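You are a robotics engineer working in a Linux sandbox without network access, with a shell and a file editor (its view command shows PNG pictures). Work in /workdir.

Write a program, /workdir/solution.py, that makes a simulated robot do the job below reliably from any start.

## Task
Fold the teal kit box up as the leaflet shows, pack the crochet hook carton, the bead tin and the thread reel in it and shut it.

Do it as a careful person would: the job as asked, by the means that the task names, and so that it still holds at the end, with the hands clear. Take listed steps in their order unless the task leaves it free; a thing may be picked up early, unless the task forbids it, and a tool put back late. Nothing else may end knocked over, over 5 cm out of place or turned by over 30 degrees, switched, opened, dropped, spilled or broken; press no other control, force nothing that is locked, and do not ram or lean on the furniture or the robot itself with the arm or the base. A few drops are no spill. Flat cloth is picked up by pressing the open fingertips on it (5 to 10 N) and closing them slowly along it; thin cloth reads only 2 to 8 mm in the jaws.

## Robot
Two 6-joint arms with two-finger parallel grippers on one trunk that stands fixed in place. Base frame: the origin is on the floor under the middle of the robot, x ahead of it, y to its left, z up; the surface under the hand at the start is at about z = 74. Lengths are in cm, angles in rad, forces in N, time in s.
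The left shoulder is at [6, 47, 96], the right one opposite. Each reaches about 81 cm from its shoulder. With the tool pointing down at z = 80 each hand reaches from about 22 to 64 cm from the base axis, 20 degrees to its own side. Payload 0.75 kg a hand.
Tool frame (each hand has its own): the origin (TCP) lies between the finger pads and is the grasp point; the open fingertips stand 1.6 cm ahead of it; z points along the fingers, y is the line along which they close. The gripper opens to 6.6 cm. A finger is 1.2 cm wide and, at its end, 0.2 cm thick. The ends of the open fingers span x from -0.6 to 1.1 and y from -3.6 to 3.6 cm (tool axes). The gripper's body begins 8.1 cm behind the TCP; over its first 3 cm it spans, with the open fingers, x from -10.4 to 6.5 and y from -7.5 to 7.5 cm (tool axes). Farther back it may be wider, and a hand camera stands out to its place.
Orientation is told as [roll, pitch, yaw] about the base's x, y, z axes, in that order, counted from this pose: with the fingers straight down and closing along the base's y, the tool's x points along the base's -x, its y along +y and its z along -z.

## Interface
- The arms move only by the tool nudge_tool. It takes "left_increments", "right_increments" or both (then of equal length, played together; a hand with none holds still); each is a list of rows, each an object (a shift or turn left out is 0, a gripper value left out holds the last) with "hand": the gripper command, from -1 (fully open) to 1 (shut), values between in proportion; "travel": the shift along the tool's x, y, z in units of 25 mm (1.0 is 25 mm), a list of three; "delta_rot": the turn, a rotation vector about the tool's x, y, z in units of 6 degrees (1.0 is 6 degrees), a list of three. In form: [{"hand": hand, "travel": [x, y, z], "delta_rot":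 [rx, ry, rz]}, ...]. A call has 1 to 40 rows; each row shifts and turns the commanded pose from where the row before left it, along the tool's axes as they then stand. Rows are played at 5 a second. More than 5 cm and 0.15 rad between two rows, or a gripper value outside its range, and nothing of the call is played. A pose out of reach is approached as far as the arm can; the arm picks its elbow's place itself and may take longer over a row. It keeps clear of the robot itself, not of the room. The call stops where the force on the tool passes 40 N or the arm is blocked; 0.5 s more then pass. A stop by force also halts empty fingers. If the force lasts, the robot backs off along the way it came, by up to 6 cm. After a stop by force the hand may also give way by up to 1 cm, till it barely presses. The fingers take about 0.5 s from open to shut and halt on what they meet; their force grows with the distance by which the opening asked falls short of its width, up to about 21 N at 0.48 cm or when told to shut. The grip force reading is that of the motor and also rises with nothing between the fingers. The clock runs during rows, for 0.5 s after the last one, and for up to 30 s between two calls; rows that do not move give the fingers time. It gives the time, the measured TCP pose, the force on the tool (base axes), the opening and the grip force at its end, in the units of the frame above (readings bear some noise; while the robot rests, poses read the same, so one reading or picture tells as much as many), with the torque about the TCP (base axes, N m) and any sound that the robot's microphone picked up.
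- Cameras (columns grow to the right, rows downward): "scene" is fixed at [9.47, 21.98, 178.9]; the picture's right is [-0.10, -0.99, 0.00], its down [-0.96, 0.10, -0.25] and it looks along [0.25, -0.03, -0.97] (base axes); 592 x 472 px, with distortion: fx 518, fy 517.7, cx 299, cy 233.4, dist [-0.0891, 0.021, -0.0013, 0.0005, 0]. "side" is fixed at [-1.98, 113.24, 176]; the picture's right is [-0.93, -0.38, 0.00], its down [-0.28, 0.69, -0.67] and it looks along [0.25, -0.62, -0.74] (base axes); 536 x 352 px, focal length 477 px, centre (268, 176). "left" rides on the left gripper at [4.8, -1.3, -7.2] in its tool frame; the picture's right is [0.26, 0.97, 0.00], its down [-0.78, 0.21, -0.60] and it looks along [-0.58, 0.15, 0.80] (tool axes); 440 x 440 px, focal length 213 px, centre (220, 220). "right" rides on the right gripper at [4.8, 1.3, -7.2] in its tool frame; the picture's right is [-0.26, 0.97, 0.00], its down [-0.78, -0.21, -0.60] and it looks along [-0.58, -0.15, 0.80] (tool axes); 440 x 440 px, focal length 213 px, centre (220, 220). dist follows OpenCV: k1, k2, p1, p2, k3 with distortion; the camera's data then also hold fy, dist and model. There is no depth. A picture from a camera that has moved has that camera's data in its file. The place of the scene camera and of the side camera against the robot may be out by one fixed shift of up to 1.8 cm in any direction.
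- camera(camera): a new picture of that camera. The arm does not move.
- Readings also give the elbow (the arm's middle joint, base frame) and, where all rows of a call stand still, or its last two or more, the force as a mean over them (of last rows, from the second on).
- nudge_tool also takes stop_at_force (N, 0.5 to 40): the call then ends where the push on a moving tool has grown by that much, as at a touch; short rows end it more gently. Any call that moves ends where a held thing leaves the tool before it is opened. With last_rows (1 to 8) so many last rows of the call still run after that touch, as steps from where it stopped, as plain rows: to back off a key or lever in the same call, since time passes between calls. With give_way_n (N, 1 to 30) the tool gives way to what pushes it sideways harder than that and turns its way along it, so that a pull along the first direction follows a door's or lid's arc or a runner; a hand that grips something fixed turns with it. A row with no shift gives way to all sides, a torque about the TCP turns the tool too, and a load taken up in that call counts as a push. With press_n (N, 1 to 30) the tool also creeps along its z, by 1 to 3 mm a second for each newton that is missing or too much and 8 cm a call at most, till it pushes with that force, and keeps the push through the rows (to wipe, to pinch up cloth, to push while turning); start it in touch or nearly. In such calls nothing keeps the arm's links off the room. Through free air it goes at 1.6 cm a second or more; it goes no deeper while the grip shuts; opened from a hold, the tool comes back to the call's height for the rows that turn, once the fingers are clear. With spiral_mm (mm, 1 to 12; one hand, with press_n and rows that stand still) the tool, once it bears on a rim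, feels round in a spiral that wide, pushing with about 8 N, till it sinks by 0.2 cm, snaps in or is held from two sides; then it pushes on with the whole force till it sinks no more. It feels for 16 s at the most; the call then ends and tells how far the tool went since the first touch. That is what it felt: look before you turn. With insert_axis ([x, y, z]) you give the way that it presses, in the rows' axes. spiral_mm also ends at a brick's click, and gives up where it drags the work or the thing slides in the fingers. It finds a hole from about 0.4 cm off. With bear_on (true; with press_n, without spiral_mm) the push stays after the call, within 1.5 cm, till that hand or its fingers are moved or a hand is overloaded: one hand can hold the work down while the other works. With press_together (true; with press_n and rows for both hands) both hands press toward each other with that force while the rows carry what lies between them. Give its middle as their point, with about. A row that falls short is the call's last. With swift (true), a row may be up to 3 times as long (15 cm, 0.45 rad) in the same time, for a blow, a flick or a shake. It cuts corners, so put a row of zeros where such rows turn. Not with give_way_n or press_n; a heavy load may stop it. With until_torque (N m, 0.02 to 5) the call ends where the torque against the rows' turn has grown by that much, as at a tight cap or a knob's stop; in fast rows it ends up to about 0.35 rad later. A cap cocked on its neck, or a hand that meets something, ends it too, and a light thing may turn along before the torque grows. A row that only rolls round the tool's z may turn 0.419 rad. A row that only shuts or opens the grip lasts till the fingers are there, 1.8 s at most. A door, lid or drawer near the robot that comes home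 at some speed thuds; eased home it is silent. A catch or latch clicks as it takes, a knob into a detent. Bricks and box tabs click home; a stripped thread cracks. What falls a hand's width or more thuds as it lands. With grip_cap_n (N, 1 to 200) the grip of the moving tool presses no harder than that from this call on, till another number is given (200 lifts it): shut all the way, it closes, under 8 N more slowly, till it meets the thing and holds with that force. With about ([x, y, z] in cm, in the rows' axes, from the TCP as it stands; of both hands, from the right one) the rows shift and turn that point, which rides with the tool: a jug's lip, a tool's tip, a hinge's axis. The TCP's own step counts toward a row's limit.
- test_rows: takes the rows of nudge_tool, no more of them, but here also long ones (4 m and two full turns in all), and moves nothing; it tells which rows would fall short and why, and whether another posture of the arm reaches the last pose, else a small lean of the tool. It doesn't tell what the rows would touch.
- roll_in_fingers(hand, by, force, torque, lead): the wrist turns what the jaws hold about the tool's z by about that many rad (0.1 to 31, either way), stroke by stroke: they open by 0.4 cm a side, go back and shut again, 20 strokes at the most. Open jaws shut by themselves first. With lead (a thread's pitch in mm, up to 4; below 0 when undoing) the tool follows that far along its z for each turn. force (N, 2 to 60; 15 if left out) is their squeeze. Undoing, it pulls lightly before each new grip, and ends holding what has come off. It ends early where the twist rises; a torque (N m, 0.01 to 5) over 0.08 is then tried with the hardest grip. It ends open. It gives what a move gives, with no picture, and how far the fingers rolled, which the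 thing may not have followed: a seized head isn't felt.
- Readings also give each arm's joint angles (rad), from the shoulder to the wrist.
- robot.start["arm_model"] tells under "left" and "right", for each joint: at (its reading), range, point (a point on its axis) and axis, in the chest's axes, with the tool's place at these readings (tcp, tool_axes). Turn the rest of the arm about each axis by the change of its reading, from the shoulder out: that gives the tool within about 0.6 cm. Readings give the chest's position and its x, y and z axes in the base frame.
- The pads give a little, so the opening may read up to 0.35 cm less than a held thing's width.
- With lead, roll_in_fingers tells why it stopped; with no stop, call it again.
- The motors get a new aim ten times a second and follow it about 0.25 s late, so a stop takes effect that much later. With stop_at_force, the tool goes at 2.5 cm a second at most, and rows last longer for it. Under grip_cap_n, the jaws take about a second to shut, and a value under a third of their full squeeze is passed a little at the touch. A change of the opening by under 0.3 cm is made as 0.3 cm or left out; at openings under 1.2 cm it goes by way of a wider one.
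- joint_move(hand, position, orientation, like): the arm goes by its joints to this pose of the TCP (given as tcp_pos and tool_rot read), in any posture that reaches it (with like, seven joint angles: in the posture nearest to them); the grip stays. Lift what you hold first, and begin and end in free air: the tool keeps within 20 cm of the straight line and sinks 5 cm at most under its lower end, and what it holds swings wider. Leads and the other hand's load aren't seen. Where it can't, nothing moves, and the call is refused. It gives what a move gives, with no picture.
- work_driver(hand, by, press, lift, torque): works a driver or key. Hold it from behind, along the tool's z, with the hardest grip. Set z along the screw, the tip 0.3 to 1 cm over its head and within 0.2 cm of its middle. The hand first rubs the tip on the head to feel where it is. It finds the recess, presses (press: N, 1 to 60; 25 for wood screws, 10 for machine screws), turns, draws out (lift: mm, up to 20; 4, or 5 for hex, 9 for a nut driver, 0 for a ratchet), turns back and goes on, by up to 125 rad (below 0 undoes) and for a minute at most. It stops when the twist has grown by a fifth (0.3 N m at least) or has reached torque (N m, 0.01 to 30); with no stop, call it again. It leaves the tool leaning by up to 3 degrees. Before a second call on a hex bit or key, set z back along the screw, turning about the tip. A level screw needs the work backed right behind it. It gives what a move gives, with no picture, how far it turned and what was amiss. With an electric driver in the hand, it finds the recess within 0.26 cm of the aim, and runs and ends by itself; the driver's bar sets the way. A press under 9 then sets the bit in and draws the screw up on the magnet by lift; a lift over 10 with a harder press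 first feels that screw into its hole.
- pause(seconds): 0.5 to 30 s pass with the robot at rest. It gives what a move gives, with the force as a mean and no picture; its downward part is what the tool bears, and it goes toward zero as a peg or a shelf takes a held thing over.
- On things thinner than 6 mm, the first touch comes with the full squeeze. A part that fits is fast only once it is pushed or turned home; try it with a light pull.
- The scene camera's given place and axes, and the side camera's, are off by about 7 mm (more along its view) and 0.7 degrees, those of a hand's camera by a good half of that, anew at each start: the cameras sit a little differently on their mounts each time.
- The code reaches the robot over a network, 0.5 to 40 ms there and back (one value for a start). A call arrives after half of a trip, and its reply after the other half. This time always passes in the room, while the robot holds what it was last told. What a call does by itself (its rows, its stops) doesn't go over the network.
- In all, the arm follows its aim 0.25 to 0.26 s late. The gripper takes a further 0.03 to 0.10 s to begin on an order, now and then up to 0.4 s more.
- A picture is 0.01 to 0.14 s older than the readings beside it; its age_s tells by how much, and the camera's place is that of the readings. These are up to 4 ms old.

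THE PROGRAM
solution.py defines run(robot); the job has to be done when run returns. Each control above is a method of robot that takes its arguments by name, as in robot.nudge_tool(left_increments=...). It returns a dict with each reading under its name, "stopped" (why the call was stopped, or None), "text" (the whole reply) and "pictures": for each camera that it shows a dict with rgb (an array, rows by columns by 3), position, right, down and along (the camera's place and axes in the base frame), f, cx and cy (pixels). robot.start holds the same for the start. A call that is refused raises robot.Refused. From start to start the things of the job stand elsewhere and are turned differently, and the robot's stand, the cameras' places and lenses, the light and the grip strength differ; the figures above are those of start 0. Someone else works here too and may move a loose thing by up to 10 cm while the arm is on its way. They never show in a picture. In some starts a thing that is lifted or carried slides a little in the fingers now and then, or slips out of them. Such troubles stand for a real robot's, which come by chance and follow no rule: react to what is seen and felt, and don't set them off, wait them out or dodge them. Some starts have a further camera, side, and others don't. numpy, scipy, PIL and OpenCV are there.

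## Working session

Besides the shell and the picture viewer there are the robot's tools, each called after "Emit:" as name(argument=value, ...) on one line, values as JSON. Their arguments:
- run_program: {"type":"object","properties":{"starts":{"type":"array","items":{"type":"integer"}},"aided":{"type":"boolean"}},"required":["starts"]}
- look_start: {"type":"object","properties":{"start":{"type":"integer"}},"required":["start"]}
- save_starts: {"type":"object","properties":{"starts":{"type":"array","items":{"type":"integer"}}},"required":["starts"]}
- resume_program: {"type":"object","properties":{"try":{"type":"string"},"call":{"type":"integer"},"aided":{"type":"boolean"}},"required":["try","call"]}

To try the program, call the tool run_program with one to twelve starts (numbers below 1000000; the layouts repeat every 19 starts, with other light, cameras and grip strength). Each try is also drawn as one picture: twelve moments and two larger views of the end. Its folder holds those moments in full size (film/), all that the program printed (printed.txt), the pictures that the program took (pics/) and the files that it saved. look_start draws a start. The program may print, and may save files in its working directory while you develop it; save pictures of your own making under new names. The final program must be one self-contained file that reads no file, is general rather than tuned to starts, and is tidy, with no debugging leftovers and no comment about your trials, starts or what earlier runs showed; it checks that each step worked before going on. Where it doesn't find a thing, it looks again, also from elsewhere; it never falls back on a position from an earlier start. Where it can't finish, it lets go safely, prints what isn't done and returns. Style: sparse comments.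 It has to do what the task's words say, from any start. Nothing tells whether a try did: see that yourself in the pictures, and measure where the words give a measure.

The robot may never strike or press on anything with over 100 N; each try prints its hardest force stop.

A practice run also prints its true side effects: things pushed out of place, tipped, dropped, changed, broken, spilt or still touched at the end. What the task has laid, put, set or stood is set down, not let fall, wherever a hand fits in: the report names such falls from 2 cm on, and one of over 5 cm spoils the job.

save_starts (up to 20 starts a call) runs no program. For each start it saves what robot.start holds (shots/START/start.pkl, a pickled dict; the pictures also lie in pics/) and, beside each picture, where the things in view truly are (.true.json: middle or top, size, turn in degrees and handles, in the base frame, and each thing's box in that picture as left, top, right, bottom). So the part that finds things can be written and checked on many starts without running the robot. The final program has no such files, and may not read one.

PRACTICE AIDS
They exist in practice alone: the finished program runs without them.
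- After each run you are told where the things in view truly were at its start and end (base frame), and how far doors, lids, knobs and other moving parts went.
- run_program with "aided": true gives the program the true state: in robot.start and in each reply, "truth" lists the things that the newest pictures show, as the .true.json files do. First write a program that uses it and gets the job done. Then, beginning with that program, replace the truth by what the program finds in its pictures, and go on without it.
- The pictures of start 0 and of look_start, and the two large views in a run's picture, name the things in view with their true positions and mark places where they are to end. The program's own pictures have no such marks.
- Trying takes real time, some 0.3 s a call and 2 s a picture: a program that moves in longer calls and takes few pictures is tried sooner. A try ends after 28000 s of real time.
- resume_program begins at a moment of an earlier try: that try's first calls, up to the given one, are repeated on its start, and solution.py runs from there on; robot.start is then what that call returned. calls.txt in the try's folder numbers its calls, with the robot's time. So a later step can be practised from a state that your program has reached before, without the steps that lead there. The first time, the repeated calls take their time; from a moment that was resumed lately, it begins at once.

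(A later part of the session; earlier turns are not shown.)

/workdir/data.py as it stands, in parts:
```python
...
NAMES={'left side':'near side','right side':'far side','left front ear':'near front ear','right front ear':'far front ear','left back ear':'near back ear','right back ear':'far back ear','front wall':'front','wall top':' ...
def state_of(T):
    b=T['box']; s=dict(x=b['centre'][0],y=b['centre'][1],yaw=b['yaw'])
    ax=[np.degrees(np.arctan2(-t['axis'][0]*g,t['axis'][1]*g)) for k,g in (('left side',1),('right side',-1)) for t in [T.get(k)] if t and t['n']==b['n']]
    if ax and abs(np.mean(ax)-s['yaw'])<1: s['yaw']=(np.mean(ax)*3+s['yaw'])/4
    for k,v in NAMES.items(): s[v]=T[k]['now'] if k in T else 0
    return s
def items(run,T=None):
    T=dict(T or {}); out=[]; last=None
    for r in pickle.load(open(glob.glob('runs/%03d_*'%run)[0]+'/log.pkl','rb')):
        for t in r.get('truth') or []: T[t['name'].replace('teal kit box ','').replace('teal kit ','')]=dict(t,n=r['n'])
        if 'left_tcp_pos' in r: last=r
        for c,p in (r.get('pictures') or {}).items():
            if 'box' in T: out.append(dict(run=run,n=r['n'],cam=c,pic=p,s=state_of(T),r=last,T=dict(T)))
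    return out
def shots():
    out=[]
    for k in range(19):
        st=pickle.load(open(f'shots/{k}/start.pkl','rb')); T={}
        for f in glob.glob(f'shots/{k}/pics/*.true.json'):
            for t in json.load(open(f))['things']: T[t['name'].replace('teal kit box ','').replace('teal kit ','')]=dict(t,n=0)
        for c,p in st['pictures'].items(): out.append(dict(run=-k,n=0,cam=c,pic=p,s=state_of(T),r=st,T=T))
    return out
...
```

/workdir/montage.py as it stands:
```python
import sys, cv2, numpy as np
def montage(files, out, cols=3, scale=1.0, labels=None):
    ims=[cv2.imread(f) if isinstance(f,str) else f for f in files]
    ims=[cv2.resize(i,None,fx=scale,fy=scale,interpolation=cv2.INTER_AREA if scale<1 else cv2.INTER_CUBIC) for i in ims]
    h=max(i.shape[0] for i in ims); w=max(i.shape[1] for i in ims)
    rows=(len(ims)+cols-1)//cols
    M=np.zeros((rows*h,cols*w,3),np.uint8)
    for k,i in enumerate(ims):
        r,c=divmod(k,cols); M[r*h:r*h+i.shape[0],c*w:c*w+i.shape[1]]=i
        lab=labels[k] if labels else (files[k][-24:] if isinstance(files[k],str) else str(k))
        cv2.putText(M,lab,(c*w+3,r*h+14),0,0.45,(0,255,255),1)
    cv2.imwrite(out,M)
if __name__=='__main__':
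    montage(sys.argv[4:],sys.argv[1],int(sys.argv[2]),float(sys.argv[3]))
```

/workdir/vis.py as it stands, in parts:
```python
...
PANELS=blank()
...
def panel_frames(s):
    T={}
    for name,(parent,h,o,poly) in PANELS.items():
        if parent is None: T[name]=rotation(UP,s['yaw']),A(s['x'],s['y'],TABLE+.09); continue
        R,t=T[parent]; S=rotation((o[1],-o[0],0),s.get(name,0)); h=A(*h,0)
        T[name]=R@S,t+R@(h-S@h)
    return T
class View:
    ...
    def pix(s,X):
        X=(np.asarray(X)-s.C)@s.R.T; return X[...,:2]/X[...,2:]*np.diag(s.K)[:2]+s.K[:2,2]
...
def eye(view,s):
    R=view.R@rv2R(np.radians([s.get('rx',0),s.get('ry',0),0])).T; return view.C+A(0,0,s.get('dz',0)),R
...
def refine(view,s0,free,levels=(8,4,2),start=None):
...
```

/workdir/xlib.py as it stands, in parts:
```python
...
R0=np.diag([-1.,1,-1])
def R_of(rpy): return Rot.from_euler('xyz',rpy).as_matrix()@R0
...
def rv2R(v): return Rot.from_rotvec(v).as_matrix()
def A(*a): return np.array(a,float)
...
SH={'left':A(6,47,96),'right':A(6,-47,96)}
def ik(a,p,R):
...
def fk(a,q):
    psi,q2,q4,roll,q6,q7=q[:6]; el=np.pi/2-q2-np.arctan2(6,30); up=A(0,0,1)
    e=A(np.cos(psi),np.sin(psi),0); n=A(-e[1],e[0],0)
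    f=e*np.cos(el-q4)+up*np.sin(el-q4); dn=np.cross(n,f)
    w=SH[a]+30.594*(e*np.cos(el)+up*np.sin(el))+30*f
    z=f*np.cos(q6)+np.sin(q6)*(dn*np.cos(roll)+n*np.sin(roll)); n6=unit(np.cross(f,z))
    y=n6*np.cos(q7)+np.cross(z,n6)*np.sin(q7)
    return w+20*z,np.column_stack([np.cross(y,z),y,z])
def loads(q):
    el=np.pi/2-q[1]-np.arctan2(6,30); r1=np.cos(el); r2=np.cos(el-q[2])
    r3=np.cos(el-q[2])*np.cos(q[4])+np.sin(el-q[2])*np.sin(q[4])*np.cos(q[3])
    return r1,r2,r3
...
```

Emit:
run_program(starts=[4,2,15,12], aided=true)

```text
start 4: the program ran to its end; ended at 121 s after 52 calls; force stops 0; side effects: none; picture: runs/048_start4/film.png
truly, at the start (base frame, cm): teal kit box middle [43.5, 23.8, 74.1], turned -20.0 degrees; crochet hook carton middle [39.6, -14.7, 74.8], turned 4.0 degrees; teal kit box inside top [43.6, 23.9, 74.2], turned -20.0 degrees; bead tin middle [33.0, -0.7, 74.9], turned -108.0 degrees; thread reel middle [46.8, -2.3, 74.9], turned -85.0 degrees; teal kit box back wall middle [47.3, 34.3, 74.1], turned to -0.0 degrees (shut 90.0, open 0.0); teal kit box left back ear middle [36.7, 38.1, 74.1], turned to 0.0 degrees (shut 90.0, open 0.0); teal kit box lid middle [51.0, 44.5, 74.1], turned to 0.0 degrees (shut 90.0, open 0.0); teal kit box right back ear middle [57.9, 30.4, 74.1], turned to 0.0 degrees (shut 90.0, open 0.0); teal kit box left side middle [32.9, 27.7, 74.1], turned to -0.0 degrees (shut 90.0, open 0.0); teal kit box left lid wing middle [41.4, 48.4, 74.1], turned to 0.0 degrees (shut 90.0, open 0.0); teal kit box right side middle [54.2, 20.0, 74.1], turned to -0.0 degrees (shut 90.0, open 0.0); teal kit box right lid wing middle [60.9, 41.3, 74.1], turned to 0.0 degrees (shut 90.0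, open 0.0); teal kit box front wall middle [39.7, 13.3, 74.1], turned to -0.0 degrees (shut 90.0, open 0.0); teal kit box lid flap middle [54.5, 54.2, 74.1], turned to 0.0 degrees (shut 90.0, open 0.0); teal kit box left front ear middle [29.1, 17.2, 74.1], turned to -0.0 degrees (shut 90.0, open 0.0)
truly, at the end (base frame, cm): teal kit box middle [43.5, 23.8, 74.1], turned -20.0 degrees; crochet hook carton middle [39.6, -14.7, 74.8], turned 4.0 degrees; teal kit box inside top [43.6, 23.9, 74.2], turned -20.0 degrees; bead tin middle [33.0, -0.7, 74.9], turned -108.0 degrees; thread reel middle [46.8, -2.3, 74.9], turned -85.0 degrees; teal kit box left back ear middle [36.7, 38.1, 74.1], turned to 0.0 degrees (shut 90.0, open 0.0); teal kit box left side middle [32.9, 27.7, 74.1], turned to -0.0 degrees (shut 90.0, open 0.0); teal kit box left lid wing middle [41.4, 48.4, 74.1], turned to 0.0 degrees (shut 90.0, open 0.0); teal kit box back wall middle [47.3, 34.3, 74.1], turned to -0.0 degrees (shut 90.0, open 0.0); teal kit box lid middle [51.0, 44.5, 74.1], turned to 0.0 degrees (shut 90.0, open 0.0); teal kit box left front ear middle [29.1, 17.2, 74.1], turned to -0.0 degrees (shut 90.0, open 0.0); teal kit box lid flap middle [54.5, 54.2, 74.1], turned to 0.0 degrees (shut 90.0, open 0.0); small bead cup middle [49.0, -63.5, 75.3], turned -90.0 degrees; teal kit box right back ear middle [57.9, 30.4, 74.1], turned to 0.0 degrees (shut 90.0, open 0.0); teal kit box front wall middle [39.7, 13.3, 74.1], turned to -0.0 degrees (shut 90.0, open 0.0); teal kit box right lid wing middle [60.9, 41.3, 74.1], turned to 0.0 degrees (shut 90.0, open 0.0)
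truly, parts that move: teal kit box back wall turns from 90 (shut) to 0 (open) degrees: -0 at the start, -0 to -0 on the way, -0 at the end; teal kit box left back ear turns from 90 (shut) to 0 (open) degrees: 0 at the start, 0 to 0 on the way, 0 at the end; teal kit box lid turns from 90 (shut) to 0 (open) degrees: 0 at the start, 0 to 0 on the way, 0 at the end; teal kit box right back ear turns from 90 (shut) to 0 (open) degrees: 0 at the start, 0 to 0 on the way, 0 at the end; teal kit box left side turns from 90 (shut) to 0 (open) degrees: -0 at the start, -0 to -0 on the way, -0 at the end; teal kit box left lid wing turns from 90 (shut) to 0 (open) degrees: 0 at the start, 0 to 0 on the way, 0 at the end; teal kit box right side turns from 90 (shut) to 0 (open) degrees: -0 at the start, -0 to -0 on the way, -0 at the end; teal kit box right lid wing turns from 90 (shut) to 0 (open) degrees: 0 at the start, 0 to 0 on the way, 0 at the end
left 16
right 8

start 2: the program ran to its end; ended at 105 s after 53 calls; force stops 0; side effects: none; picture: runs/048_start2/film.png
truly, at the start (base frame, cm): teal kit box middle [46.5, 6.9, 74.1], turned -5.0 degrees; crochet hook carton middle [48.7, -27.4, 74.8], turned 29.0 degrees; teal kit box inside top [46.5, 7.0, 74.2], turned -5.0 degrees; bead tin middle [43.2, -17.1, 74.9], turned -57.0 degrees; thread reel middle [59.7, -13.8, 74.9], turned -64.0 degrees; teal kit box left side middle [35.2, 7.9, 74.1], turned to -0.0 degrees (shut 90.0, open 0.0); teal kit box left front ear middle [34.3, -3.2, 74.1], turned to -0.0 degrees (shut 90.0, open 0.0); teal kit box left back ear middle [36.2, 18.9, 74.1], turned to 0.0 degrees (shut 90.0, open 0.0); teal kit box front wall middle [45.6, -4.2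, 74.1], turned to -0.0 degrees (shut 90.0, open 0.0); teal kit box inner wall middle [45.1, -10.0, 74.1], turned to -0.0 degrees (shut 90.0, open 0.0); teal kit box back wall middle [47.5, 18.0, 74.1], turned to -0.0 degrees (shut 90.0, open 0.0); teal kit box wall top middle [45.3, -7.2, 74.1], turned to -0.0 degrees (shut 90.0, open 0.0); teal kit box right side middle [57.8, 5.9, 74.1], turned to -0.0 degrees (shut 90.0, open 0.0); teal kit box left lid wing middle [38.1, 30.0, 74.1], turned to 0.0 degrees (shut 90.0, open 0.0); teal kit box right front ear middle [56.8, -5.2, 74.1], turned to -0.0 degrees (shut 90.0, open 0.0); teal kit box lid middle [48.4, 28.8, 74.1], turned to 0.0 degrees (shut 90.0, open 0.0)
truly, at the end (base frame, cm): teal kit box middle [46.5, 6.9, 74.1], turned -5.0 degrees; crochet hook carton middle [48.7, -27.4, 74.8], turned 29.0 degrees; teal kit box inside top [46.5, 7.0, 74.2], turned -5.0 degrees; bead tin middle [43.2, -17.1, 74.9], turned -57.0 degrees; thread reel middle [59.7, -13.8, 74.9], turned -64.0 degrees; teal kit box left lid wing middle [38.1, 30.0, 74.1], turned to 0.0 degrees (shut 90.0, open 0.0); teal kit box lid flap middle [49.3, 39.1, 74.1], turned to 0.0 degrees (shut 90.0, open 0.0); teal kit box lid middle [48.4, 28.8, 74.1], turned to 0.0 degrees (shut 90.0, open 0.0); teal kit box left back ear middle [36.2, 18.9, 74.1], turned to 0.0 degrees (shut 90.0, open 0.0); teal kit box back wall middle [47.5, 18.0, 74.1], turned to -0.0 degrees (shut 90.0, open 0.0); teal kit box right lid wing middle [58.8, 28.3, 74.1], turned to 0.0 degrees (shut 90.0, open 0.0); teal kit box inner wall middle [45.1, -10.0, 74.1], turned to -0.0 degrees (shut 90.0, open 0.0); teal kit box left side middle [35.2, 7.9, 74.1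], turned to -0.0 degrees (shut 90.0, open 0.0); teal kit box right back ear middle [58.7, 17.0, 74.1], turned to 0.0 degrees (shut 90.0, open 0.0); teal kit box wall top middle [45.3, -7.2, 74.1], turned to -0.0 degrees (shut 90.0, open 0.0); teal kit box left front ear middle [34.3, -3.2, 74.1], turned to -0.0 degrees (shut 90.0, open 0.0)
truly, parts that move: teal kit box left side turns from 90 (shut) to 0 (open) degrees: -0 at the start, -0 to -0 on the way, -0 at the end; teal kit box left front ear turns from 90 (shut) to 0 (open) degrees: -0 at the start, -0 to -0 on the way, -0 at the end; teal kit box left back ear turns from 90 (shut) to 0 (open) degrees: 0 at the start, 0 to 0 on the way, 0 at the end; teal kit box front wall turns from 90 (shut) to 0 (open) degrees: -0 at the start, -0 to -0 on the way, -0 at the end; teal kit box inner wall turns from 90 (shut) to 0 (open) degrees: -0 at the start, -0 to -0 on the way, -0 at the end; teal kit box back wall turns from 90 (shut) to 0 (open) degrees: -0 at the start, -0 to -0 on the way, -0 at the end; teal kit box wall top turns from 90 (shut) to 0 (open) degrees: -0 at the start, -0 to -0 on the way, -0 at the end; teal kit box right side turns from 90 (shut) to 0 (open) degrees: -0 at the start, -0 to -0 on the way, -0 at the end
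left 16
right 8

start 15: the program ran to its end; ended at 119 s after 52 calls; force stops 0; side effects: none; picture: runs/048_start15/film.png
truly, at the start (base frame, cm): teal kit box middle [43.2, 16.1, 74.1], turned 18.0 degrees; crochet hook carton middle [42.6, -19.0, 74.8], turned 20.0 degrees; teal kit box inside top [43.2, 16.2, 74.2], turned 18.0 degrees; bead tin middle [29.5, 0.0, 74.9], turned -104.0 degrees; thread reel middle [38.6, -8.1, 74.9], turned -57.0 degrees; teal kit box left side middle [32.5, 12.5, 74.1], turned to -0.0 degrees (shut 90.0, open 0.0); teal kit box back wall middle [39.7, 26.7, 74.1], turned to -0.0 degrees (shut 90.0, open 0.0); teal kit box left back ear middle [29.0, 23.1, 74.1], turned to 0.0 degrees (shut 90.0, open 0.0); teal kit box front wall middle [46.7, 5.5, 74.1], turned to -0.0 degrees (shut 90.0, open 0.0); teal kit box left front ear middle [36.0, 2.0, 74.1], turned to -0.0 degrees (shut 90.0, open 0.0); teal kit box right side middle [53.9, 19.7, 74.1], turned to -0.0 degrees (shut 90.0, open 0.0); teal kit box right back ear middle [50.4, 30.2, 74.1], turned to 0.0 degrees (shut 90.0, open 0.0); teal kit box wall top middle [47.6, 2.7, 74.1], turned to -0.0 degrees (shut 90.0, open 0.0); teal kit box lid middle [36.3, 36.9, 74.1], turned to 0.0 degrees (shut 90.0, open 0.0); teal kit box left lid wing middle [26.3, 34.0, 74.1], turned to 0.0 degrees (shut 90.0, open 0.0); teal kit box inner wall middle [48.5, -0.1, 74.1], turned to -0.0 degrees (shut 90.0, open 0.0)
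truly, at the end (base frame, cm): teal kit box middle [43.2, 16.1, 74.1], turned 18.0 degrees; crochet hook carton middle [42.6, -19.0, 74.8], turned 20.0 degrees; teal kit box inside top [43.2, 16.2, 74.2], turned 18.0 degrees; bead tin middle [29.5, 0.0, 74.9], turned -104.0 degrees; thread reel middle [38.6, -8.1, 74.9], turned -57.0 degrees; teal kit box lid middle [36.3, 36.9, 74.1], turned to 0.0 degrees (shut 90.0, open 0.0); teal kit box lid flap middle [33.0, 46.8, 74.1], turned to 0.0 degrees (shut 90.0, open 0.0); teal kit box left lid wing middle [26.3, 34.0, 74.1], turned to 0.0 degrees (shut 90.0, open 0.0); teal kit box right lid wing middle [46.0, 40.6, 74.1], turned to 0.0 degrees (shut 90.0, open 0.0); teal kit box back wall middle [39.7, 26.7, 74.1], turned to -0.0 degrees (shut 90.0, open 0.0); teal kit box left back ear middle [29.0, 23.1, 74.1], turned to 0.0 degrees (shut 90.0, open 0.0); teal kit box right back ear middle [50.4, 30.2, 74.1], turned to 0.0 degrees (shut 90.0, open 0.0); teal kit box left side middle [32.5, 12.5, 74.1], turned to -0.0 degrees (shut 90.0, open 0.0); teal kit box right side middle [53.9, 19.7, 74.1], turned to -0.0 degrees (shut 90.0, open 0.0); small bead cup middle [49.0, -68.5, 75.3], turned -90.0 degrees; kit box leaflet middle [72.3, 28.4, 87.3], turned -89.0 degrees
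truly, parts that move: teal kit box left side turns from 90 (shut) to 0 (open) degrees: -0 at the start, -0 to -0 on the way, -0 at the end; teal kit box back wall turns from 90 (shut) to 0 (open) degrees: -0 at the start, -0 to -0 on the way, -0 at the end; teal kit box left back ear turns from 90 (shut) to 0 (open) degrees: 0 at the start, 0 to 0 on the way, 0 at the end; teal kit box front wall turns from 90 (shut) to 0 (open) degrees: -0 at the start, -0 to -0 on the way, -0 at the end; teal kit box left front ear turns from 90 (shut) to 0 (open) degrees: -0 at the start, -0 to -0 on the way, -0 at the end; teal kit box right side turns from 90 (shut) to 0 (open) degrees: -0 at the start, -0 to -0 on the way, -0 at the end; teal kit box right back ear turns from 90 (shut) to 0 (open) degrees: 0 at the start, 0 to 0 on the way, 0 at the end; teal kit box wall top turns from 90 (shut) to 0 (open) degrees: -0 at the start, -0 to -0 on the way, -0 at the end
left 16
right 8

start 12: the program ran to its end; ended at 133 s after 54 calls; force stops 0; side effects: none; picture: runs/048_start12/film.png
truly, at the start (base frame, cm): teal kit box middle [40.7, 21.8, 74.1], turned -29.0 degrees; crochet hook carton middle [37.8, -15.2, 74.8], turned 5.0 degrees; teal kit box inside top [40.8, 21.9, 74.2], turned -29.0 degrees; bead tin middle [33.2, -7.0, 74.9], turned -76.0 degrees; thread reel middle [40.3, -6.9, 74.9], turned -70.0 degrees; teal kit box left side middle [30.9, 27.3, 74.1], turned to -0.0 degrees (shut 90.0, open 0.0); teal kit box front wall middle [35.2, 12.0, 74.1], turned to -0.0 degrees (shut 90.0, open 0.0); teal kit box left front ear middle [25.4, 17.6, 74.1], turned to -0.0 degrees (shut 90.0, open 0.0); teal kit box wall top middle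 [33.8, 9.5, 74.1], turned to -0.0 degrees (shut 90.0, open 0.0); teal kit box back wall middle [46.2, 31.5, 74.1], turned to -0.0 degrees (shut 90.0, open 0.0); teal kit box left back ear middle [36.4, 37.0, 74.1], turned to 0.0 degrees (shut 90.0, open 0.0); teal kit box inner wall middle [32.4, 7.0, 74.1], turned to -0.0 degrees (shut 90.0, open 0.0); teal kit box right side middle [50.6, 16.2, 74.1], turned to -0.0 degrees (shut 90.0, open 0.0); teal kit box right front ear middle [45.1, 6.5, 74.1], turned to -0.0 degrees (shut 90.0, open 0.0); teal kit box right back ear middle [56.0, 25.9, 74.1], turned to 0.0 degrees (shut 90.0, open 0.0); teal kit box lid middle [51.5, 40.9, 74.1], turned to 0.0 degrees (shut 90.0, open 0.0)
truly, at the end (base frame, cm): teal kit box middle [40.7, 21.8, 74.1], turned -29.0 degrees; crochet hook carton middle [37.8, -15.2, 74.8], turned 5.0 degrees; teal kit box inside top [40.8, 21.9, 74.2], turned -29.0 degrees; bead tin middle [33.2, -7.0, 74.9], turned -76.0 degrees; thread reel middle [40.3, -6.9, 74.9], turned -70.0 degrees; teal kit box left back ear middle [36.4, 37.0, 74.1], turned to 0.0 degrees (shut 90.0, open 0.0); teal kit box left lid wing middle [42.7, 46.3, 74.1], turned to 0.0 degrees (shut 90.0, open 0.0); teal kit box left side middle [30.9, 27.3, 74.1], turned to -0.0 degrees (shut 90.0, open 0.0); teal kit box back wall middle [46.2, 31.5, 74.1], turned to -0.0 degrees (shut 90.0, open 0.0); teal kit box lid middle [51.5, 40.9, 74.1], turned to 0.0 degrees (shut 90.0, open 0.0); teal kit box left front ear middle [25.4, 17.6, 74.1], turned to -0.0 degrees (shut 90.0, open 0.0); teal kit box lid flap middle [56.7, 49.9, 74.1], turned to 0.0 degrees (shut 90.0, open 0.0); teal kit box right back ear middle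 [56.0, 25.9, 74.1], turned to 0.0 degrees (shut 90.0, open 0.0); teal kit box front wall middle [35.2, 12.0, 74.1], turned to -0.0 degrees (shut 90.0, open 0.0); teal kit box right lid wing middle [60.8, 36.1, 74.1], turned to 0.0 degrees (shut 90.0, open 0.0); teal kit box right side middle [50.6, 16.2, 74.1], turned to -0.0 degrees (shut 90.0, open 0.0)
truly, parts that move: teal kit box left side turns from 90 (shut) to 0 (open) degrees: -0 at the start, -0 to -0 on the way, -0 at the end; teal kit box front wall turns from 90 (shut) to 0 (open) degrees: -0 at the start, -0 to -0 on the way, -0 at the end; teal kit box left front ear turns from 90 (shut) to 0 (open) degrees: -0 at the start, -0 to -0 on the way, -0 at the end; teal kit box wall top turns from 90 (shut) to 0 (open) degrees: -0 at the start, -0 to -0 on the way, -0 at the end; teal kit box back wall turns from 90 (shut) to 0 (open) degrees: -0 at the start, -0 to -0 on the way, -0 at the end; teal kit box left back ear turns from 90 (shut) to 0 (open) degrees: 0 at the start, 0 to 0 on the way, 0 at the end; teal kit box inner wall turns from 90 (shut) to 0 (open) degrees: -0 at the start, -0 to -0 on the way, -0 at the end; teal kit box right side turns from 90 (shut) to 0 (open) degrees: -0 at the start, -0 to -0 on the way, -0 at the end
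left 16
right 8
```

```bash
cd /workdir; python3 - <<'EOF'
import re
s=open('data.py').read()
s=s.replace("glob.glob('runs/%03d_*'%run)[0]","glob.glob('runs/%03d_*'%run if isinstance(run,int) else 'runs/'+run)[0]")
s=s.replace("    for k,v in NAMES.items(): s[v]","""    piv={'left side':(-8.6,0),'right side':(8.6,0),'front wall':(0,-8.45),'back wall':(0,8.45),'box':(0,0)}
    if abs(T.get('back wall',{}).get('now',0))<2: piv.update({'lid':(0,13.85),'lid flap':(0,30.1)})
    Q=[(piv[k],t.get('pivot',t['centre'])[:2]) for k,t in T.items() if k in piv and (t['n']==b['n'] or static)]
    if len(Q)>3:
        m,w=np.array([q[0] for q in Q]),np.array([q[1] for q in Q]); a,c=m-m.mean(0),w-w.mean(0); th=np.arctan2((a[:,0]*c[:,1]-a[:,1]*c[:,0]).sum(),(a*c).sum())
        s['yaw']=np.degrees(th); s['x'],s['y']=w.mean(0)-rv2R([0,0,th])[:2,:2]@m.mean(0)
    for k,v in NAMES.items(): s[v]""").replace("def state_of(T):","def state_of(T,static=False):").replace("s=state_of(T),r=st","s=state_of(T,1),r=st")
open('data.py','w').write(s)
EOF
cat > t_cal1.py <<'EOF'
from data import *
out={}
for run in ('048_start4','048_start2','048_start15','048_start12'):
    I=items(run); s0=state_of(I[-1]['T'],1); O=[]
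    for d in I:
        if d['cam'] not in SH: continue
        v=View(d['pic']); s,c,sd=refine(v,s0,dict(x=2,y=2,yaw=4,dz=1.5,rx=3,ry=3),(16,8,4,2))
        C,R=eye(v,s); Z=rv2R([0,0,np.radians(s0['yaw']-s['yaw'])]); C=Z@(C-A(s['x'],s['y'],0))+A(s0['x'],s0['y'],0); R=R@Z.T
        a=d['cam']; p,S=A(*d['r'][a+'_tcp_pos']),R_of(d['r'][a+'_tool_rot'])
        O.append(dict(a=a,C=C,R=R,C0=v.C,R0=v.R,p=p,S=S,q=A(*d['r'][a+'_joint angles']),sd=sd,c=c,s=s,s0=s0,pic=d['pic']))
    out[run]=O
pickle.dump(out,open('v/cal1.pkl','wb'))
for run,O in out.items():
    print(run)
    for o in O:
        E=o['R'].T@o['R0']; rv=np.degrees(Rot.from_matrix(E).as_rotvec()); tcp=o['C']+E@(o['p']-o['C0'])
        print(o['a'][0],ik(o['a'],o['p'],o['S'])[:6].round(1),'rot(tool)',(o['S'].T@rv).round(1),'dtcp',(tcp-o['p']).round(1),'sd %.2f %.2f'%(o['sd']['x'],o['sd']['ry']))
    if run.endswith('2'): break
EOF
python3 t_cal1.py
```

```text
048_start4
r [1.1 0.3 1.  0.  1.7 1.1] rot(tool) [ 0.3 -2.3 -1.8] dtcp [ 3.  -1.2 -0.3] sd 0.49 0.78
l [-0.3  0.2  1.3 -0.   1.4 -0.3] rot(tool) [ 3.4  2.  -1.1] dtcp [ 0.4 -0.4  0.1] sd 0.34 0.57
l [-1.   0.2  1.9  0.8  0.6 -2. ] rot(tool) [-2.5  2.7 -3.3] dtcp [ 0.4  1.2 -0.1] sd 0.14 0.36
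l [-0.8  0.6  1.   0.1  1.3 -2.6] rot(tool) [-3.3  1.9 -1.6] dtcp [-0.4  0.6 -0.2] sd 0.29 0.67
l [-0.   0.5  1.6 -0.8  1.4  1. ] rot(tool) [ 1.9 -4.1 -0.7] dtcp [ 1.3 -0.4  0.9] sd 0.20 0.42
l [-0.8  0.5  1.4  0.5  1.3  0.4] rot(tool) [ 5.1 -0.1 -1. ] dtcp [-0.   0.  -0.7] sd 0.23 0.42
l [-1.1  0.5  1.5  0.7  1.6  0.9] rot(tool) [ 4.1 -2.7  0.2] dtcp [-0.8  0.7 -1.1] sd 0.12 0.23
l [-0.9  0.1  2.1  1.3  0.8 -0.6] rot(tool) [ 3.2  3.7 -2.2] dtcp [ 0.2  0.9 -0.3] sd 0.35 0.47
l [-1.1  0.5  1.6  0.8  1.3 -0.1] rot(tool) [5.5 1.9 0.2] dtcp [ 0.1  1.  -0.4] sd 0.13 0.31
l [-1.   0.6  1.1 -0.1  1.2 -2.1] rot(tool) [-2.1  3.4 -2. ] dtcp [ 0.1  0.7 -0. ] sd 0.18 0.40
l [ 0.1  0.4  1.7 -0.6  1.1  0.6] rot(tool) [ 3.  -2.1 -2. ] dtcp [ 1.2 -0.1  0.8] sd 0.21 0.54
l [-0.5  0.2  2.   0.5  0.6  0.8] rot(tool) [ 2.1 -0.5 -4. ] dtcp [-0.4  0.2 -0.1] sd 0.11 0.29
l [-0.9  0.1  1.8  0.1  0.5 -2.7] rot(tool) [-1.4  1.  -4. ] dtcp [ 0.   1.  -0.2] sd 0.16 0.30
l [-0.6  0.3  1.7  0.7  0.9  0.9] rot(tool) [ 2.7 -1.9 -2.7] dtcp [-0.6  0.3 -0.7] sd 0.14 0.29
l [ 0.2  0.2  2.2 -1.3  0.9  0.8] rot(tool) [-1.7 -3.4 -4.7] dtcp [ 1.4 -1.7  2.2] sd 0.16 0.41
l [-1.   0.2  2.1  1.1  0.6 -0.2] rot(tool) [ 2.3  1.8 -3.6] dtcp [-0.   0.9 -0.6] sd 0.10 0.28
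l [-0.7  0.2  1.7 -0.3  0.9 -2.2] rot(tool) [-2.2  1.3 -2.9] dtcp [ 0.  -0.1 -0.4] sd 0.21 0.49
l [-1.2  0.7  1.   0.3  1.3 -1.7] rot(tool) [-1.   4.1 -1.3] dtcp [ 0.   1.  -0.4] sd 0.19 0.49
r [ 1.1  0.7  1.  -0.7  1.1  0. ] rot(tool) [ 3.6 -0.9 -3.2] dtcp [0.1 1.4 0.7] sd 0.32 0.71
r [0.9 0.7 1.3 1.4 0.4 0.2] rot(tool) [ 3.2 -0.1 -4.9] dtcp [-1.6  1.1 -1.3] sd 0.15 0.41
r [ 1.2  1.   0.7 -0.5  0.5  2.5] rot(tool) [-0.9  0.2 -3.5] dtcp [-0.8  1.8  0.6] sd 0.14 0.35
r [0.8 0.7 1.3 1.3 0.6 0.9] rot(tool) [ 3.  -3.1 -4.1] dtcp [-1.4  0.9 -1.6] sd 0.17 0.37
r [0.7 0.8 0.9 0.7 1.1 0.4] rot(tool) [ 5.7 -0.9 -1.8] dtcp [-0.5  0.6 -1.8] sd 0.25 0.57
r [ 1.1  1.   0.8 -0.1  0.3 -0.6] rot(tool) [ 0.3  0.2 -5.2] dtcp [-1.   0.9 -1. ] sd 0.44 0.70
r [0.7 0.9 0.7 0.9 1.1 1.3] rot(tool) [ 2.6 -5.  -1.6] dtcp [-0.6  0.9 -2. ] sd 0.20 0.38
r [ 0.9  0.8  0.9  0.2  1.  -0.1] rot(tool) [ 5.3  0.9 -3.1] dtcp [-0.2  0.5 -1. ] sd 0.18 0.52
048_start2
r [ 0.6  0.2  1.4 -0.   1.4  0.6] rot(tool) [0.1 0.  2.2] dtcp [-0.7 -0.3 -0. ] sd 0.60 1.09
l [-1.   0.5  0.9  0.   1.6 -1. ] rot(tool) [-3.3  1.5 -1.4] dtcp [0.3 1.3 0.2] sd 0.27 0.48
l [-1.1  0.7  1.1  0.5  0.9 -1.6] rot(tool) [-3.8 -0.2 -1.3] dtcp [1.  1.3 0.2] sd 0.23 0.57
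l [-0.6  0.3  1.6  0.1  0.9  1.2] rot(tool) [ 2.8  1.9 -1. ] dtcp [0.1 0.6 0. ] sd 0.25 0.47
l [-1.   0.4  1.6  1.1  0.8 -0.3] rot(tool) [-1.4  3.5 -1.2] dtcp [1.4 0.8 0.9] sd 0.37 0.57
l [-0.8  0.4  1.7  0.4  0.7  1. ] rot(tool) [ 2.5  2.5 -0.9] dtcp [0.6 0.7 0. ] sd 0.13 0.31
l [-1.   0.7  0.9  0.   0.9 -2.7] rot(tool) [-1.2 -3.1 -1.1] dtcp [ 0.   1.1 -0.3] sd 0.24 0.42
l [-0.8  0.5  1.4  0.6  1.   1. ] rot(tool) [ 2.7  2.3 -1.2] dtcp [0.7 0.8 0.3] sd 0.27 0.52
l [-0.4  0.4  1.9 -1.3  0.9  0.6] rot(tool) [ 1.5  3.7 -1.1] dtcp [-0.1 -0.4  0.7] sd 0.16 0.42
l [-1.1  0.4  1.6  1.2  1.  -0.8] rot(tool) [-2.2  3.1 -0.8] dtcp [1.1 0.3 1.9] sd 0.71 0.65
l [-0.7  0.8  0.7 -0.1  1.4 -0. ] rot(tool) [-0.4  3.5 -1. ] dtcp [0.3 1.2 0.1] sd 0.21 0.45
l [-0.6  0.2  1.6 -0.3  1.  -0.9] rot(tool) [-2.8  1.4 -0.6] dtcp [-0.3  1.  -0.2] sd 0.24 0.56
l [-0.9  0.3  1.7  0.4  0.6 -1.2] rot(tool) [-3.4  2.2 -1. ] dtcp [0.8 1.1 0.1] sd 0.18 0.49
l [-1.1  0.9  0.8  0.3  1.4 -1.9] rot(tool) [-3.  -1.4 -1.5] dtcp [0.4 1.3 0.7] sd 0.18 0.52
l [-0.5  0.7  1.2 -0.7  1.4  0. ] rot(tool) [-1.4  3.6 -1. ] dtcp [-0.3  0.6  0.3] sd 0.21 0.45
l [-0.7  0.8  1.  -0.7  1.2 -0.7] rot(tool) [-2.8  2.8 -0.3] dtcp [-0.2  1.2  0.1] sd 0.17 0.32
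l [-0.8  0.8  0.8  0.1  1.4  0.4] rot(tool) [ 0.5  3.4 -1.2] dtcp [0.2 0.9 0.2] sd 0.28 0.58
l [-0.8  0.2  1.8  0.1  0.5  1.3] rot(tool) [ 4.3  1.5 -0.7] dtcp [0.4 0.3 0.1] sd 0.15 0.36
r [ 1.1  0.6  1.  -0.5  1.   2.2] rot(tool) [ 4. -0.  3.] dtcp [ 2.  -0.5 -0.2] sd 0.22 0.45
r [ 1.   0.6  1.5 -0.9  0.8  0.1] rot(tool) [-0.4  2.7  2.5] dtcp [ 0.7 -0.9 -0.8] sd 0.15 0.43
r [ 0.6  0.6  1.2  0.1  1.1 -0.3] rot(tool) [-1.1  1.8  2.4] dtcp [ 0.   0.2 -0.4] sd 0.25 0.57
r [0.7 0.8 0.8 0.3 1.4 0.7] rot(tool) [0.2 2.  1.9] dtcp [ 0.4 -0.  -0.3] sd 0.39 0.79
r [0.8 0.7 1.1 0.7 0.8 0.5] rot(tool) [0.5 1.7 2.8] dtcp [ 0.7  0.3 -0.2] sd 0.10 0.27
r [ 1.2  0.9  0.7 -0.7  1.3 -0.8] rot(tool) [-2.3  0.8  1.8] dtcp [ 0.8 -1.1 -0.9] sd 0.11 0.27
r [ 0.8  0.3  1.7  0.2  0.6 -1.4] rot(tool) [-1.8 -0.   2.9] dtcp [-0.1 -0.3 -0.9] sd 0.18 0.37
r [ 0.9  0.6  1.1 -0.   1.3  0.7] rot(tool) [0.3 3.1 2.3] dtcp [ 0.7 -0.2 -0.3] sd 0.22 0.51
```

```bash
cd /workdir; cat > t_cal2.py <<'EOF'
from data import *
from scipy.optimize import least_squares
out=pickle.load(open('v/cal1.pkl','rb'))
pts=np.array([p for v in PANELS.values() for p in v[3]])
def obs(o):
    R,t=panel_frames(o['s0'])['base']; X=pts@R[:,:2].T+t; Y=(X-o['C'])@o['R'].T; k=(Y[:,2]>5)&(np.abs(Y[:,:2]/Y[:,2:]).max(1)<1); return X[k],Y[k,:2]/Y[k,2:]
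def jl(q):
    r1,r2,r3=loads(q); g5=np.cos(np.pi/2-q[1]-np.arctan2(6,30)-q[2])*np.sin(q[4])*np.sin(q[3])
    return r1,r2,r3,g5
def tq(a,q):
    # gravity lever of a mass at the hand about each joint
    f=lambda q:(lambda p,R:(p-11*R[:,2]-2*R[:,0])[2])(*fk(a,q)); return np.array([(f(q)-f(q+d))/1e-4 for d in np.eye(6)*1e-4])
def model(o,x,mode):
    a=o['a']; q=ik(a,o['p'],o['S'])[:6]; d=np.radians(x[:6]).copy(); t=o['t']
    if mode>=1: d+=np.radians(x[12:18])*t/A(1,40,25,10,10,2)
    if mode>=2: d+=np.radians(x[18:24])*np.tanh(t/.3)
    p,S=fk(a,q+d); m=o['S'].T@(o['C0']-o['p']); Rm=o['R0']@o['S']
    return p+S@(m+x[6:9]),Rm@rv2R(np.radians(x[9:12])).T@S.T
for run,O in out.items():
  for a in ('left','right'):
    Q=[o for o in O if o['a']==a and o['sd']['x']<.45]
    for o in Q: o['X'],o['u']=obs(o); o['t']=tq(a,ik(a,o['p'],o['S'])[:6])
    for mode in (0,1,2):
        sig=A(*[3]*6,.3,.3,.3,.4,.4,.4,*[1]*12)
        def f(x):
            r=[x/sig*.3]
            for o in Q:
                C,R=model(o,x,mode); Y=(o['X']-C)@R.T; r.append(((Y[:,:2]/Y[:,2:]-o['u'])*213/np.sqrt(len(Y))).ravel())
            return np.concatenate(r)
        s=least_squares(f,np.zeros(24)); x=s.x
        print(run,a[0],mode,len(Q),'rms %.2f px'%np.sqrt((s.fun[24:]**2).sum()/len(Q)),'off',x[:6].round(1),'cam',x[6:9].round(2),x[9:12].round(1),*([x[12:18].round(1)] if mode else []),*([x[18:].round(1)] if mode>1 else []))
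EOF
python3 t_cal2.py
```

```text
048_start4 l 0 17 rms 3.62 px off [ 1.4 -0.7  0.5 -4.   0.3  1.1] cam [-0.32  0.04  0.43] [-0.1 -0.1 -0.1]
048_start4 l 1 17 rms 3.44 px off [ 1.4  0.   0.8 -4.   0.4  1.1] cam [-0.34  0.    0.36] [-0.2 -0.1 -0.1] [-0.  -0.5 -0.5  0.2 -0.6  0.2]
048_start4 l 2 17 rms 3.37 px off [ 1.5 -0.   0.6 -4.1  0.4  1.1] cam [-0.34 -0.03  0.41] [-0.3 -0.1 -0.1] [-0.  -0.6 -0.3 -0.  -1.1  1.3] [ 0.  -0.   0.1  0.1  0.2 -0.6]
048_start4 r 0 8 rms 1.39 px off [ 1.8  1.2 -0.7 -6.1 -0.9  2. ] cam [0.28 0.49 0.21] [ 0.3  0.2 -0. ]
048_start4 r 1 8 rms 1.32 px off [ 1.8  1.5  0.4 -6.1 -0.9  2. ] cam [0.25 0.46 0.2 ] [ 0.3  0.2 -0. ] [-0.  -0.2 -1.   0.1  0.7  0.3]
048_start4 r 2 8 rms 1.23 px off [ 1.8  1.3  0.1 -6.1 -0.9  2. ] cam [0.22 0.49 0.24] [ 0.3  0.3 -0. ] [ 0.  -0.2 -0.6 -0.3  0.7  0.4] [-0.   0.1  0.   0.2 -0.1 -0.1]
048_start2 l 0 16 rms 1.49 px off [ 0.3  0.6 -1.4  1.   4.  -1.1] cam [-0.26  0.24  0.01] [-0.   0.3 -0.1]
048_start2 l 1 16 rms 1.29 px off [ 0.3  2.1 -2.4  1.   4.1 -1.2] cam [-0.22  0.21 -0.05] [-0.1  0.2 -0. ] [ 0.  -1.   0.7 -0.1 -0.4  0.1]
048_start2 l 2 16 rms 1.23 px off [ 0.3  1.7 -2.2  1.   4.  -1.2] cam [-0.25  0.19  0.01] [-0.1  0.2 -0. ] [ 0.  -1.   0.9  0.3 -0.   0.7] [ 0.   0.2 -0.2 -0.1 -0.1 -0.3]
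048_start2 r 0 8 rms 1.58 px off [-1.1  0.1 -0.3  1.1  1.8  1. ] cam [-0.37  0.43  0.72] [ 0.1  0.3 -0.1]
048_start2 r 1 8 rms 1.12 px off [-1.2  2.  -2.   1.4  1.9  0.8] cam [-0.16  0.45  0.29] [ 0.4  0.1 -0.1] [ 0.  -0.7  0.5 -1.1  1.3  0.2]
048_start2 r 2 8 rms 1.05 px off [-1.2  1.9 -1.9  1.3  2.3  0.8] cam [-0.16  0.46  0.31] [ 0.4  0.  -0.1] [ 0.  -0.7  0.6 -0.5  1.4 -0. ] [-0.   0.2 -0.2 -0.2 -0.4  0.1]
048_start15 l 0 16 rms 1.23 px off [-0.4  0.2 -0.6  0.8  0.8 -3.4] cam [ 0.11 -0.25 -0.36] [ 0.2  0.1 -0.1]
048_start15 l 1 16 rms 1.14 px off [-0.4  0.1 -0.8  0.8  0.7 -3.5] cam [ 0.13 -0.23 -0.4 ] [ 0.3  0.1 -0. ] [ 0.   0.1  0.3 -0.2 -0.3  0. ]
048_start15 l 2 16 rms 1.13 px off [-0.4  0.1 -0.8  0.8  0.7 -3.5] cam [ 0.14 -0.23 -0.42] [ 0.3  0.1 -0.1] [ 0.   0.1  0.3 -0.2 -0.  -0.4] [-0.   0.  -0.1 -0.  -0.1  0.2]
048_start15 r 0 8 rms 3.34 px off [-0.2 -2.   2.5  1.  -1.1  2.4] cam [-0.01  0.04  0.13] [-0.5  0.6 -0.1]
048_start15 r 1 8 rms 3.22 px off [-0.2 -2.8  1.8  0.9 -1.1  2.5] cam [-0.06  0.04  0.09] [-0.6  0.7 -0. ] [ 0.   0.5  0.5 -0.3 -0.   0.6]
048_start15 r 2 8 rms 2.70 px off [-0.2 -3.5  2.8  1.  -0.9  2.3] cam [-0.11  0.06  0.37] [-0.4  0.7 -0. ] [ 0.   0.9 -0.1 -3.1  0.1  1.8] [-0.  -0.4  0.3  1.2 -0.1 -0.6]
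048_start12 l 0 17 rms 3.39 px off [ 0.8 -0.6  0.6 -3.4 -0.6  3.9] cam [ 0.65 -0.03 -0.6 ] [-0.  -0.4  0. ]
048_start12 l 1 17 rms 3.35 px off [ 0.9 -0.4  0.8 -3.4 -0.5  3.9] cam [ 0.67 -0.05 -0.64] [-0.1 -0.4  0. ] [-0.  -0.1 -0.4  0.  -0.1 -0.1]
048_start12 l 2 17 rms 3.34 px off [ 0.9 -0.4  0.7 -3.5 -0.5  3.9] cam [ 0.66 -0.05 -0.63] [-0.1 -0.4  0. ] [ 0.  -0.  -0.4  0.1 -0.4  0.2] [-0.  -0.   0.1 -0.   0.1 -0.1]
048_start12 r 0 8 rms 0.57 px off [-0.2  0.2 -0.4  0.   0.8 -0.4] cam [ 0.1  -0.48  0.3 ] [0.1 0.4 0.1]
048_start12 r 1 8 rms 0.51 px off [-0.2  0.5 -0.3 -0.1  0.9 -0.4] cam [ 0.11 -0.48  0.24] [0.1 0.3 0.1] [-0.  -0.1 -0.2 -0.2  0.1  0.2]
048_start12 r 2 8 rms 0.47 px off [-0.2  0.8 -0.5 -0.1  1.  -0.5] cam [ 0.14 -0.49  0.15] [0.1 0.3 0.1] [-0.  -0.2 -0.2 -0.3 -0.1 -0.1] [-0.   0.1 -0.1  0.   0.1  0.3]
```

```bash
cd /workdir; python3 - <<'EOF'
src=open('t_cal2.py').read().split('for run,O in out.items():')[0]; exec(src)
for run,O in out.items():
  for a in ('left','right'):
    Q=[o for o in O if o['a']==a and o['sd']['x']<.45]
    for o in Q: o['X'],o['u']=obs(o); o['t']=tq(a,ik(a,o['p'],o['S'])[:6])
    sig=A(*[3]*6,.3,.3,.3,.4,.4,.4,*[1]*12)
    def res(o,x):
        C,R=model(o,x,0); Y=(o['X']-C)@R.T; return ((Y[:,:2]/Y[:,2:]-o['u'])*213/np.sqrt(len(Y))).ravel()
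    keep=list(Q)
    for it in range(3):
        s=least_squares(lambda x:np.concatenate([x/sig*.3]+[res(o,x) for o in keep]),np.zeros(24)); e=A(*[np.linalg.norm(res(o,s.x)) for o in Q])
        keep=[o for o,v in zip(Q,e) if v<max(2.5,e.max()*.7)]
    print(run,a[0],s.x[:6].round(1),s.x[6:9].round(2),s.x[9:12].round(1),'\n  ',e.round(1),'\n  ',[int(o['c']) for o in Q])
o=out['048_start4'][3]; print(o['q'],ik(o['a'],o['p'],o['S']))
for o in out['048_start4'][1:8]: print((o['S'].T@(o['C0']-o['p'])).round(2),o['q'],ik(o['a'],o['p'],o['S'])[:6].round(3))
EOF
```

```text
048_start4 l [ 1.6 -0.6  0.6 -4.2  0.1  1.3] [-0.44  0.14  0.24] [-0.   0.1 -0. ] 
   [ 1.5  1.7  0.8  0.9  1.7  1.2  1.3  3.   0.7  1.4  1.7  1.1  0.8 15.3
  1.1  3.5  1.1] 
   [163, 117, 14, 182, 98, 11, 201, 166, 8, 275, 90, 12, 208, 373, 148, 21, 104]
048_start4 r [ 1.8  1.2 -0.7 -6.1 -0.9  2. ] [0.28 0.49 0.21] [ 0.3  0.2 -0. ] 
   [1.7 0.8 2.5 1.2 0.7 1.4 0.6 1.3] 
   [52, 73, 97, 53, 74, 141, 16, 78]
048_start2 l [ 0.3  0.6 -1.4  1.   4.  -1.1] [-0.26  0.24  0.01] [-0.   0.3 -0.1] 
   [0.6 1.1 0.9 0.9 1.4 0.9 1.5 1.4 1.7 1.1 2.1 2.1 0.9 2.3 1.6 1.9] 
   [135, 121, 108, 231, 31, 17, 320, 343, 322, 17, 129, 40, 255, 11, 181, 114]
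048_start2 r [-1.1  0.1 -0.3  1.1  1.8  1. ] [-0.37  0.43  0.72] [ 0.1  0.3 -0.1] 
   [1.4 0.5 1.5 2.1 2.  2.  1.5 0.9] 
   [220, 240, 218, 253, 220, 235, 20, 241]
048_start15 l [-0.4  0.2 -0.6  0.8  0.8 -3.4] [ 0.11 -0.25 -0.36] [ 0.2  0.1 -0.1] 
   [0.8 1.3 1.2 0.7 1.1 1.  0.4 0.5 1.3 2.2 1.1 1.  2.5 0.6 1.2 0.8] 
   [134, 322, 8, 203, 224, 325, 33, 193, 12, 227, 124, 116, 7, 21, 111, 289]
048_start15 r [-0.3 -0.3  0.5  0.7 -0.3  2.4] [ 0.51  0.32 -0.62] [-0.3 -0.   0. ] 
   [10.5  0.5  0.6  0.9  0.5  1.   8.4  0.8] 
   [56, 89, 11, 147, 108, 92, 39, 87]
048_start12 l [ 1.  -0.3  0.4 -3.6 -0.5  4.2] [ 0.51  0.05 -0.78] [-0.  -0.2  0.1] 
   [ 0.8  1.6  1.7  1.3  0.9  1.3  1.3  2.3  1.4  1.   1.3 12.9  3.1  2.1
  2.   3.5  3.1] 
   [76, 254, 11, 125, 174, 127, 56, 142, 47, 10, 113, 127, 32, 10, 67, 303, 188]
048_start12 r [-0.2  0.2 -0.4  0.   0.8 -0.4] [ 0.1  -0.48  0.3 ] [0.1 0.4 0.1] 
   [0.6 0.7 0.3 0.4 0.7 0.5 0.8 0.4] 
   [49, 130, 220, 127, 8, 241, 24, 96]
[ 0.833  0.642  0.     1.169 -0.068  1.309  2.63 ] [-0.83375945  0.64154929  0.97055044  0.0691296   1.31234278 -2.63222998
 53.5989332 ]
[ 4.7  -1.26 -7.21] [0.328 0.225 0.    1.503 0.002 1.424 0.326] [-3.280e-01  2.230e-01  1.308e+00 -1.000e-03  1.423e+00 -3.260e-01]
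[ 4.74 -1.28 -7.13] [ 0.99   0.204  0.     2.129 -0.757  0.628  1.986] [-0.991  0.201  1.935  0.759  0.628 -1.987]
[ 4.8  -1.4  -7.19] [ 0.833  0.642  0.     1.169 -0.068  1.309  2.63 ] [-0.834  0.642  0.971  0.069  1.312 -2.632]
[ 4.76 -1.16 -7.31] [ 0.04   0.517  0.     1.768  0.757  1.443 -1.002] [-0.04   0.514  1.574 -0.759  1.441  1.002]
[ 4.85 -1.17 -7.17] [ 0.846  0.469  0.     1.628 -0.541  1.255 -0.445] [-0.848  0.468  1.433  0.541  1.254  0.445]
[ 4.89 -1.19 -7.17] [ 1.1    0.534  0.     1.689 -0.682  1.559 -0.874] [-1.099  0.532  1.494  0.682  1.557  0.874]
[ 4.84 -1.22 -7.14] [ 0.864  0.15   0.     2.265 -1.26   0.773  0.586] [-0.864  0.148  2.071  1.261  0.773 -0.588]
```

```bash
cd /workdir
cat > t_top.py <<'EOF'
from data import *
from montage import montage
import sys
def top(v,k=4,z=74):
    Y,X=np.meshgrid(np.arange(75,-55,-1/k),np.arange(75,10,-1/k)); uv=v.pix(np.stack([X,Y,z+0*X],-1)).astype(np.float32)
    return cv2.remap(v.rgb[...,::-1].copy(),uv[...,0],uv[...,1],cv2.INTER_LINEAR)
def draw(im,s,col,k=4):
    for n,(R,t) in panel_frames(s).items():
        X=np.array(PANELS[n][3])@R[:,:2].T+t; cv2.polylines(im,[np.int32(np.stack([(75-X[:,1])*k,(75-X[:,0])*k],1))],True,col,1)
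if __name__=='__main__':
    ims=[]
    for d in shots():
        if d['cam']!='scene': continue
        im=top(View(d['pic'])); draw(im,dict(x=39,y=19,yaw=0),(0,0,255)); cv2.rectangle(im,((75-8)*4,(75-48)*4),((75+20)*4,(75-30)*4),(0,255,255),1); ims.append(im)
    montage(ims,'v/m.png',3,1)
EOF
python3 t_top.py
```

```text
(no output)
```

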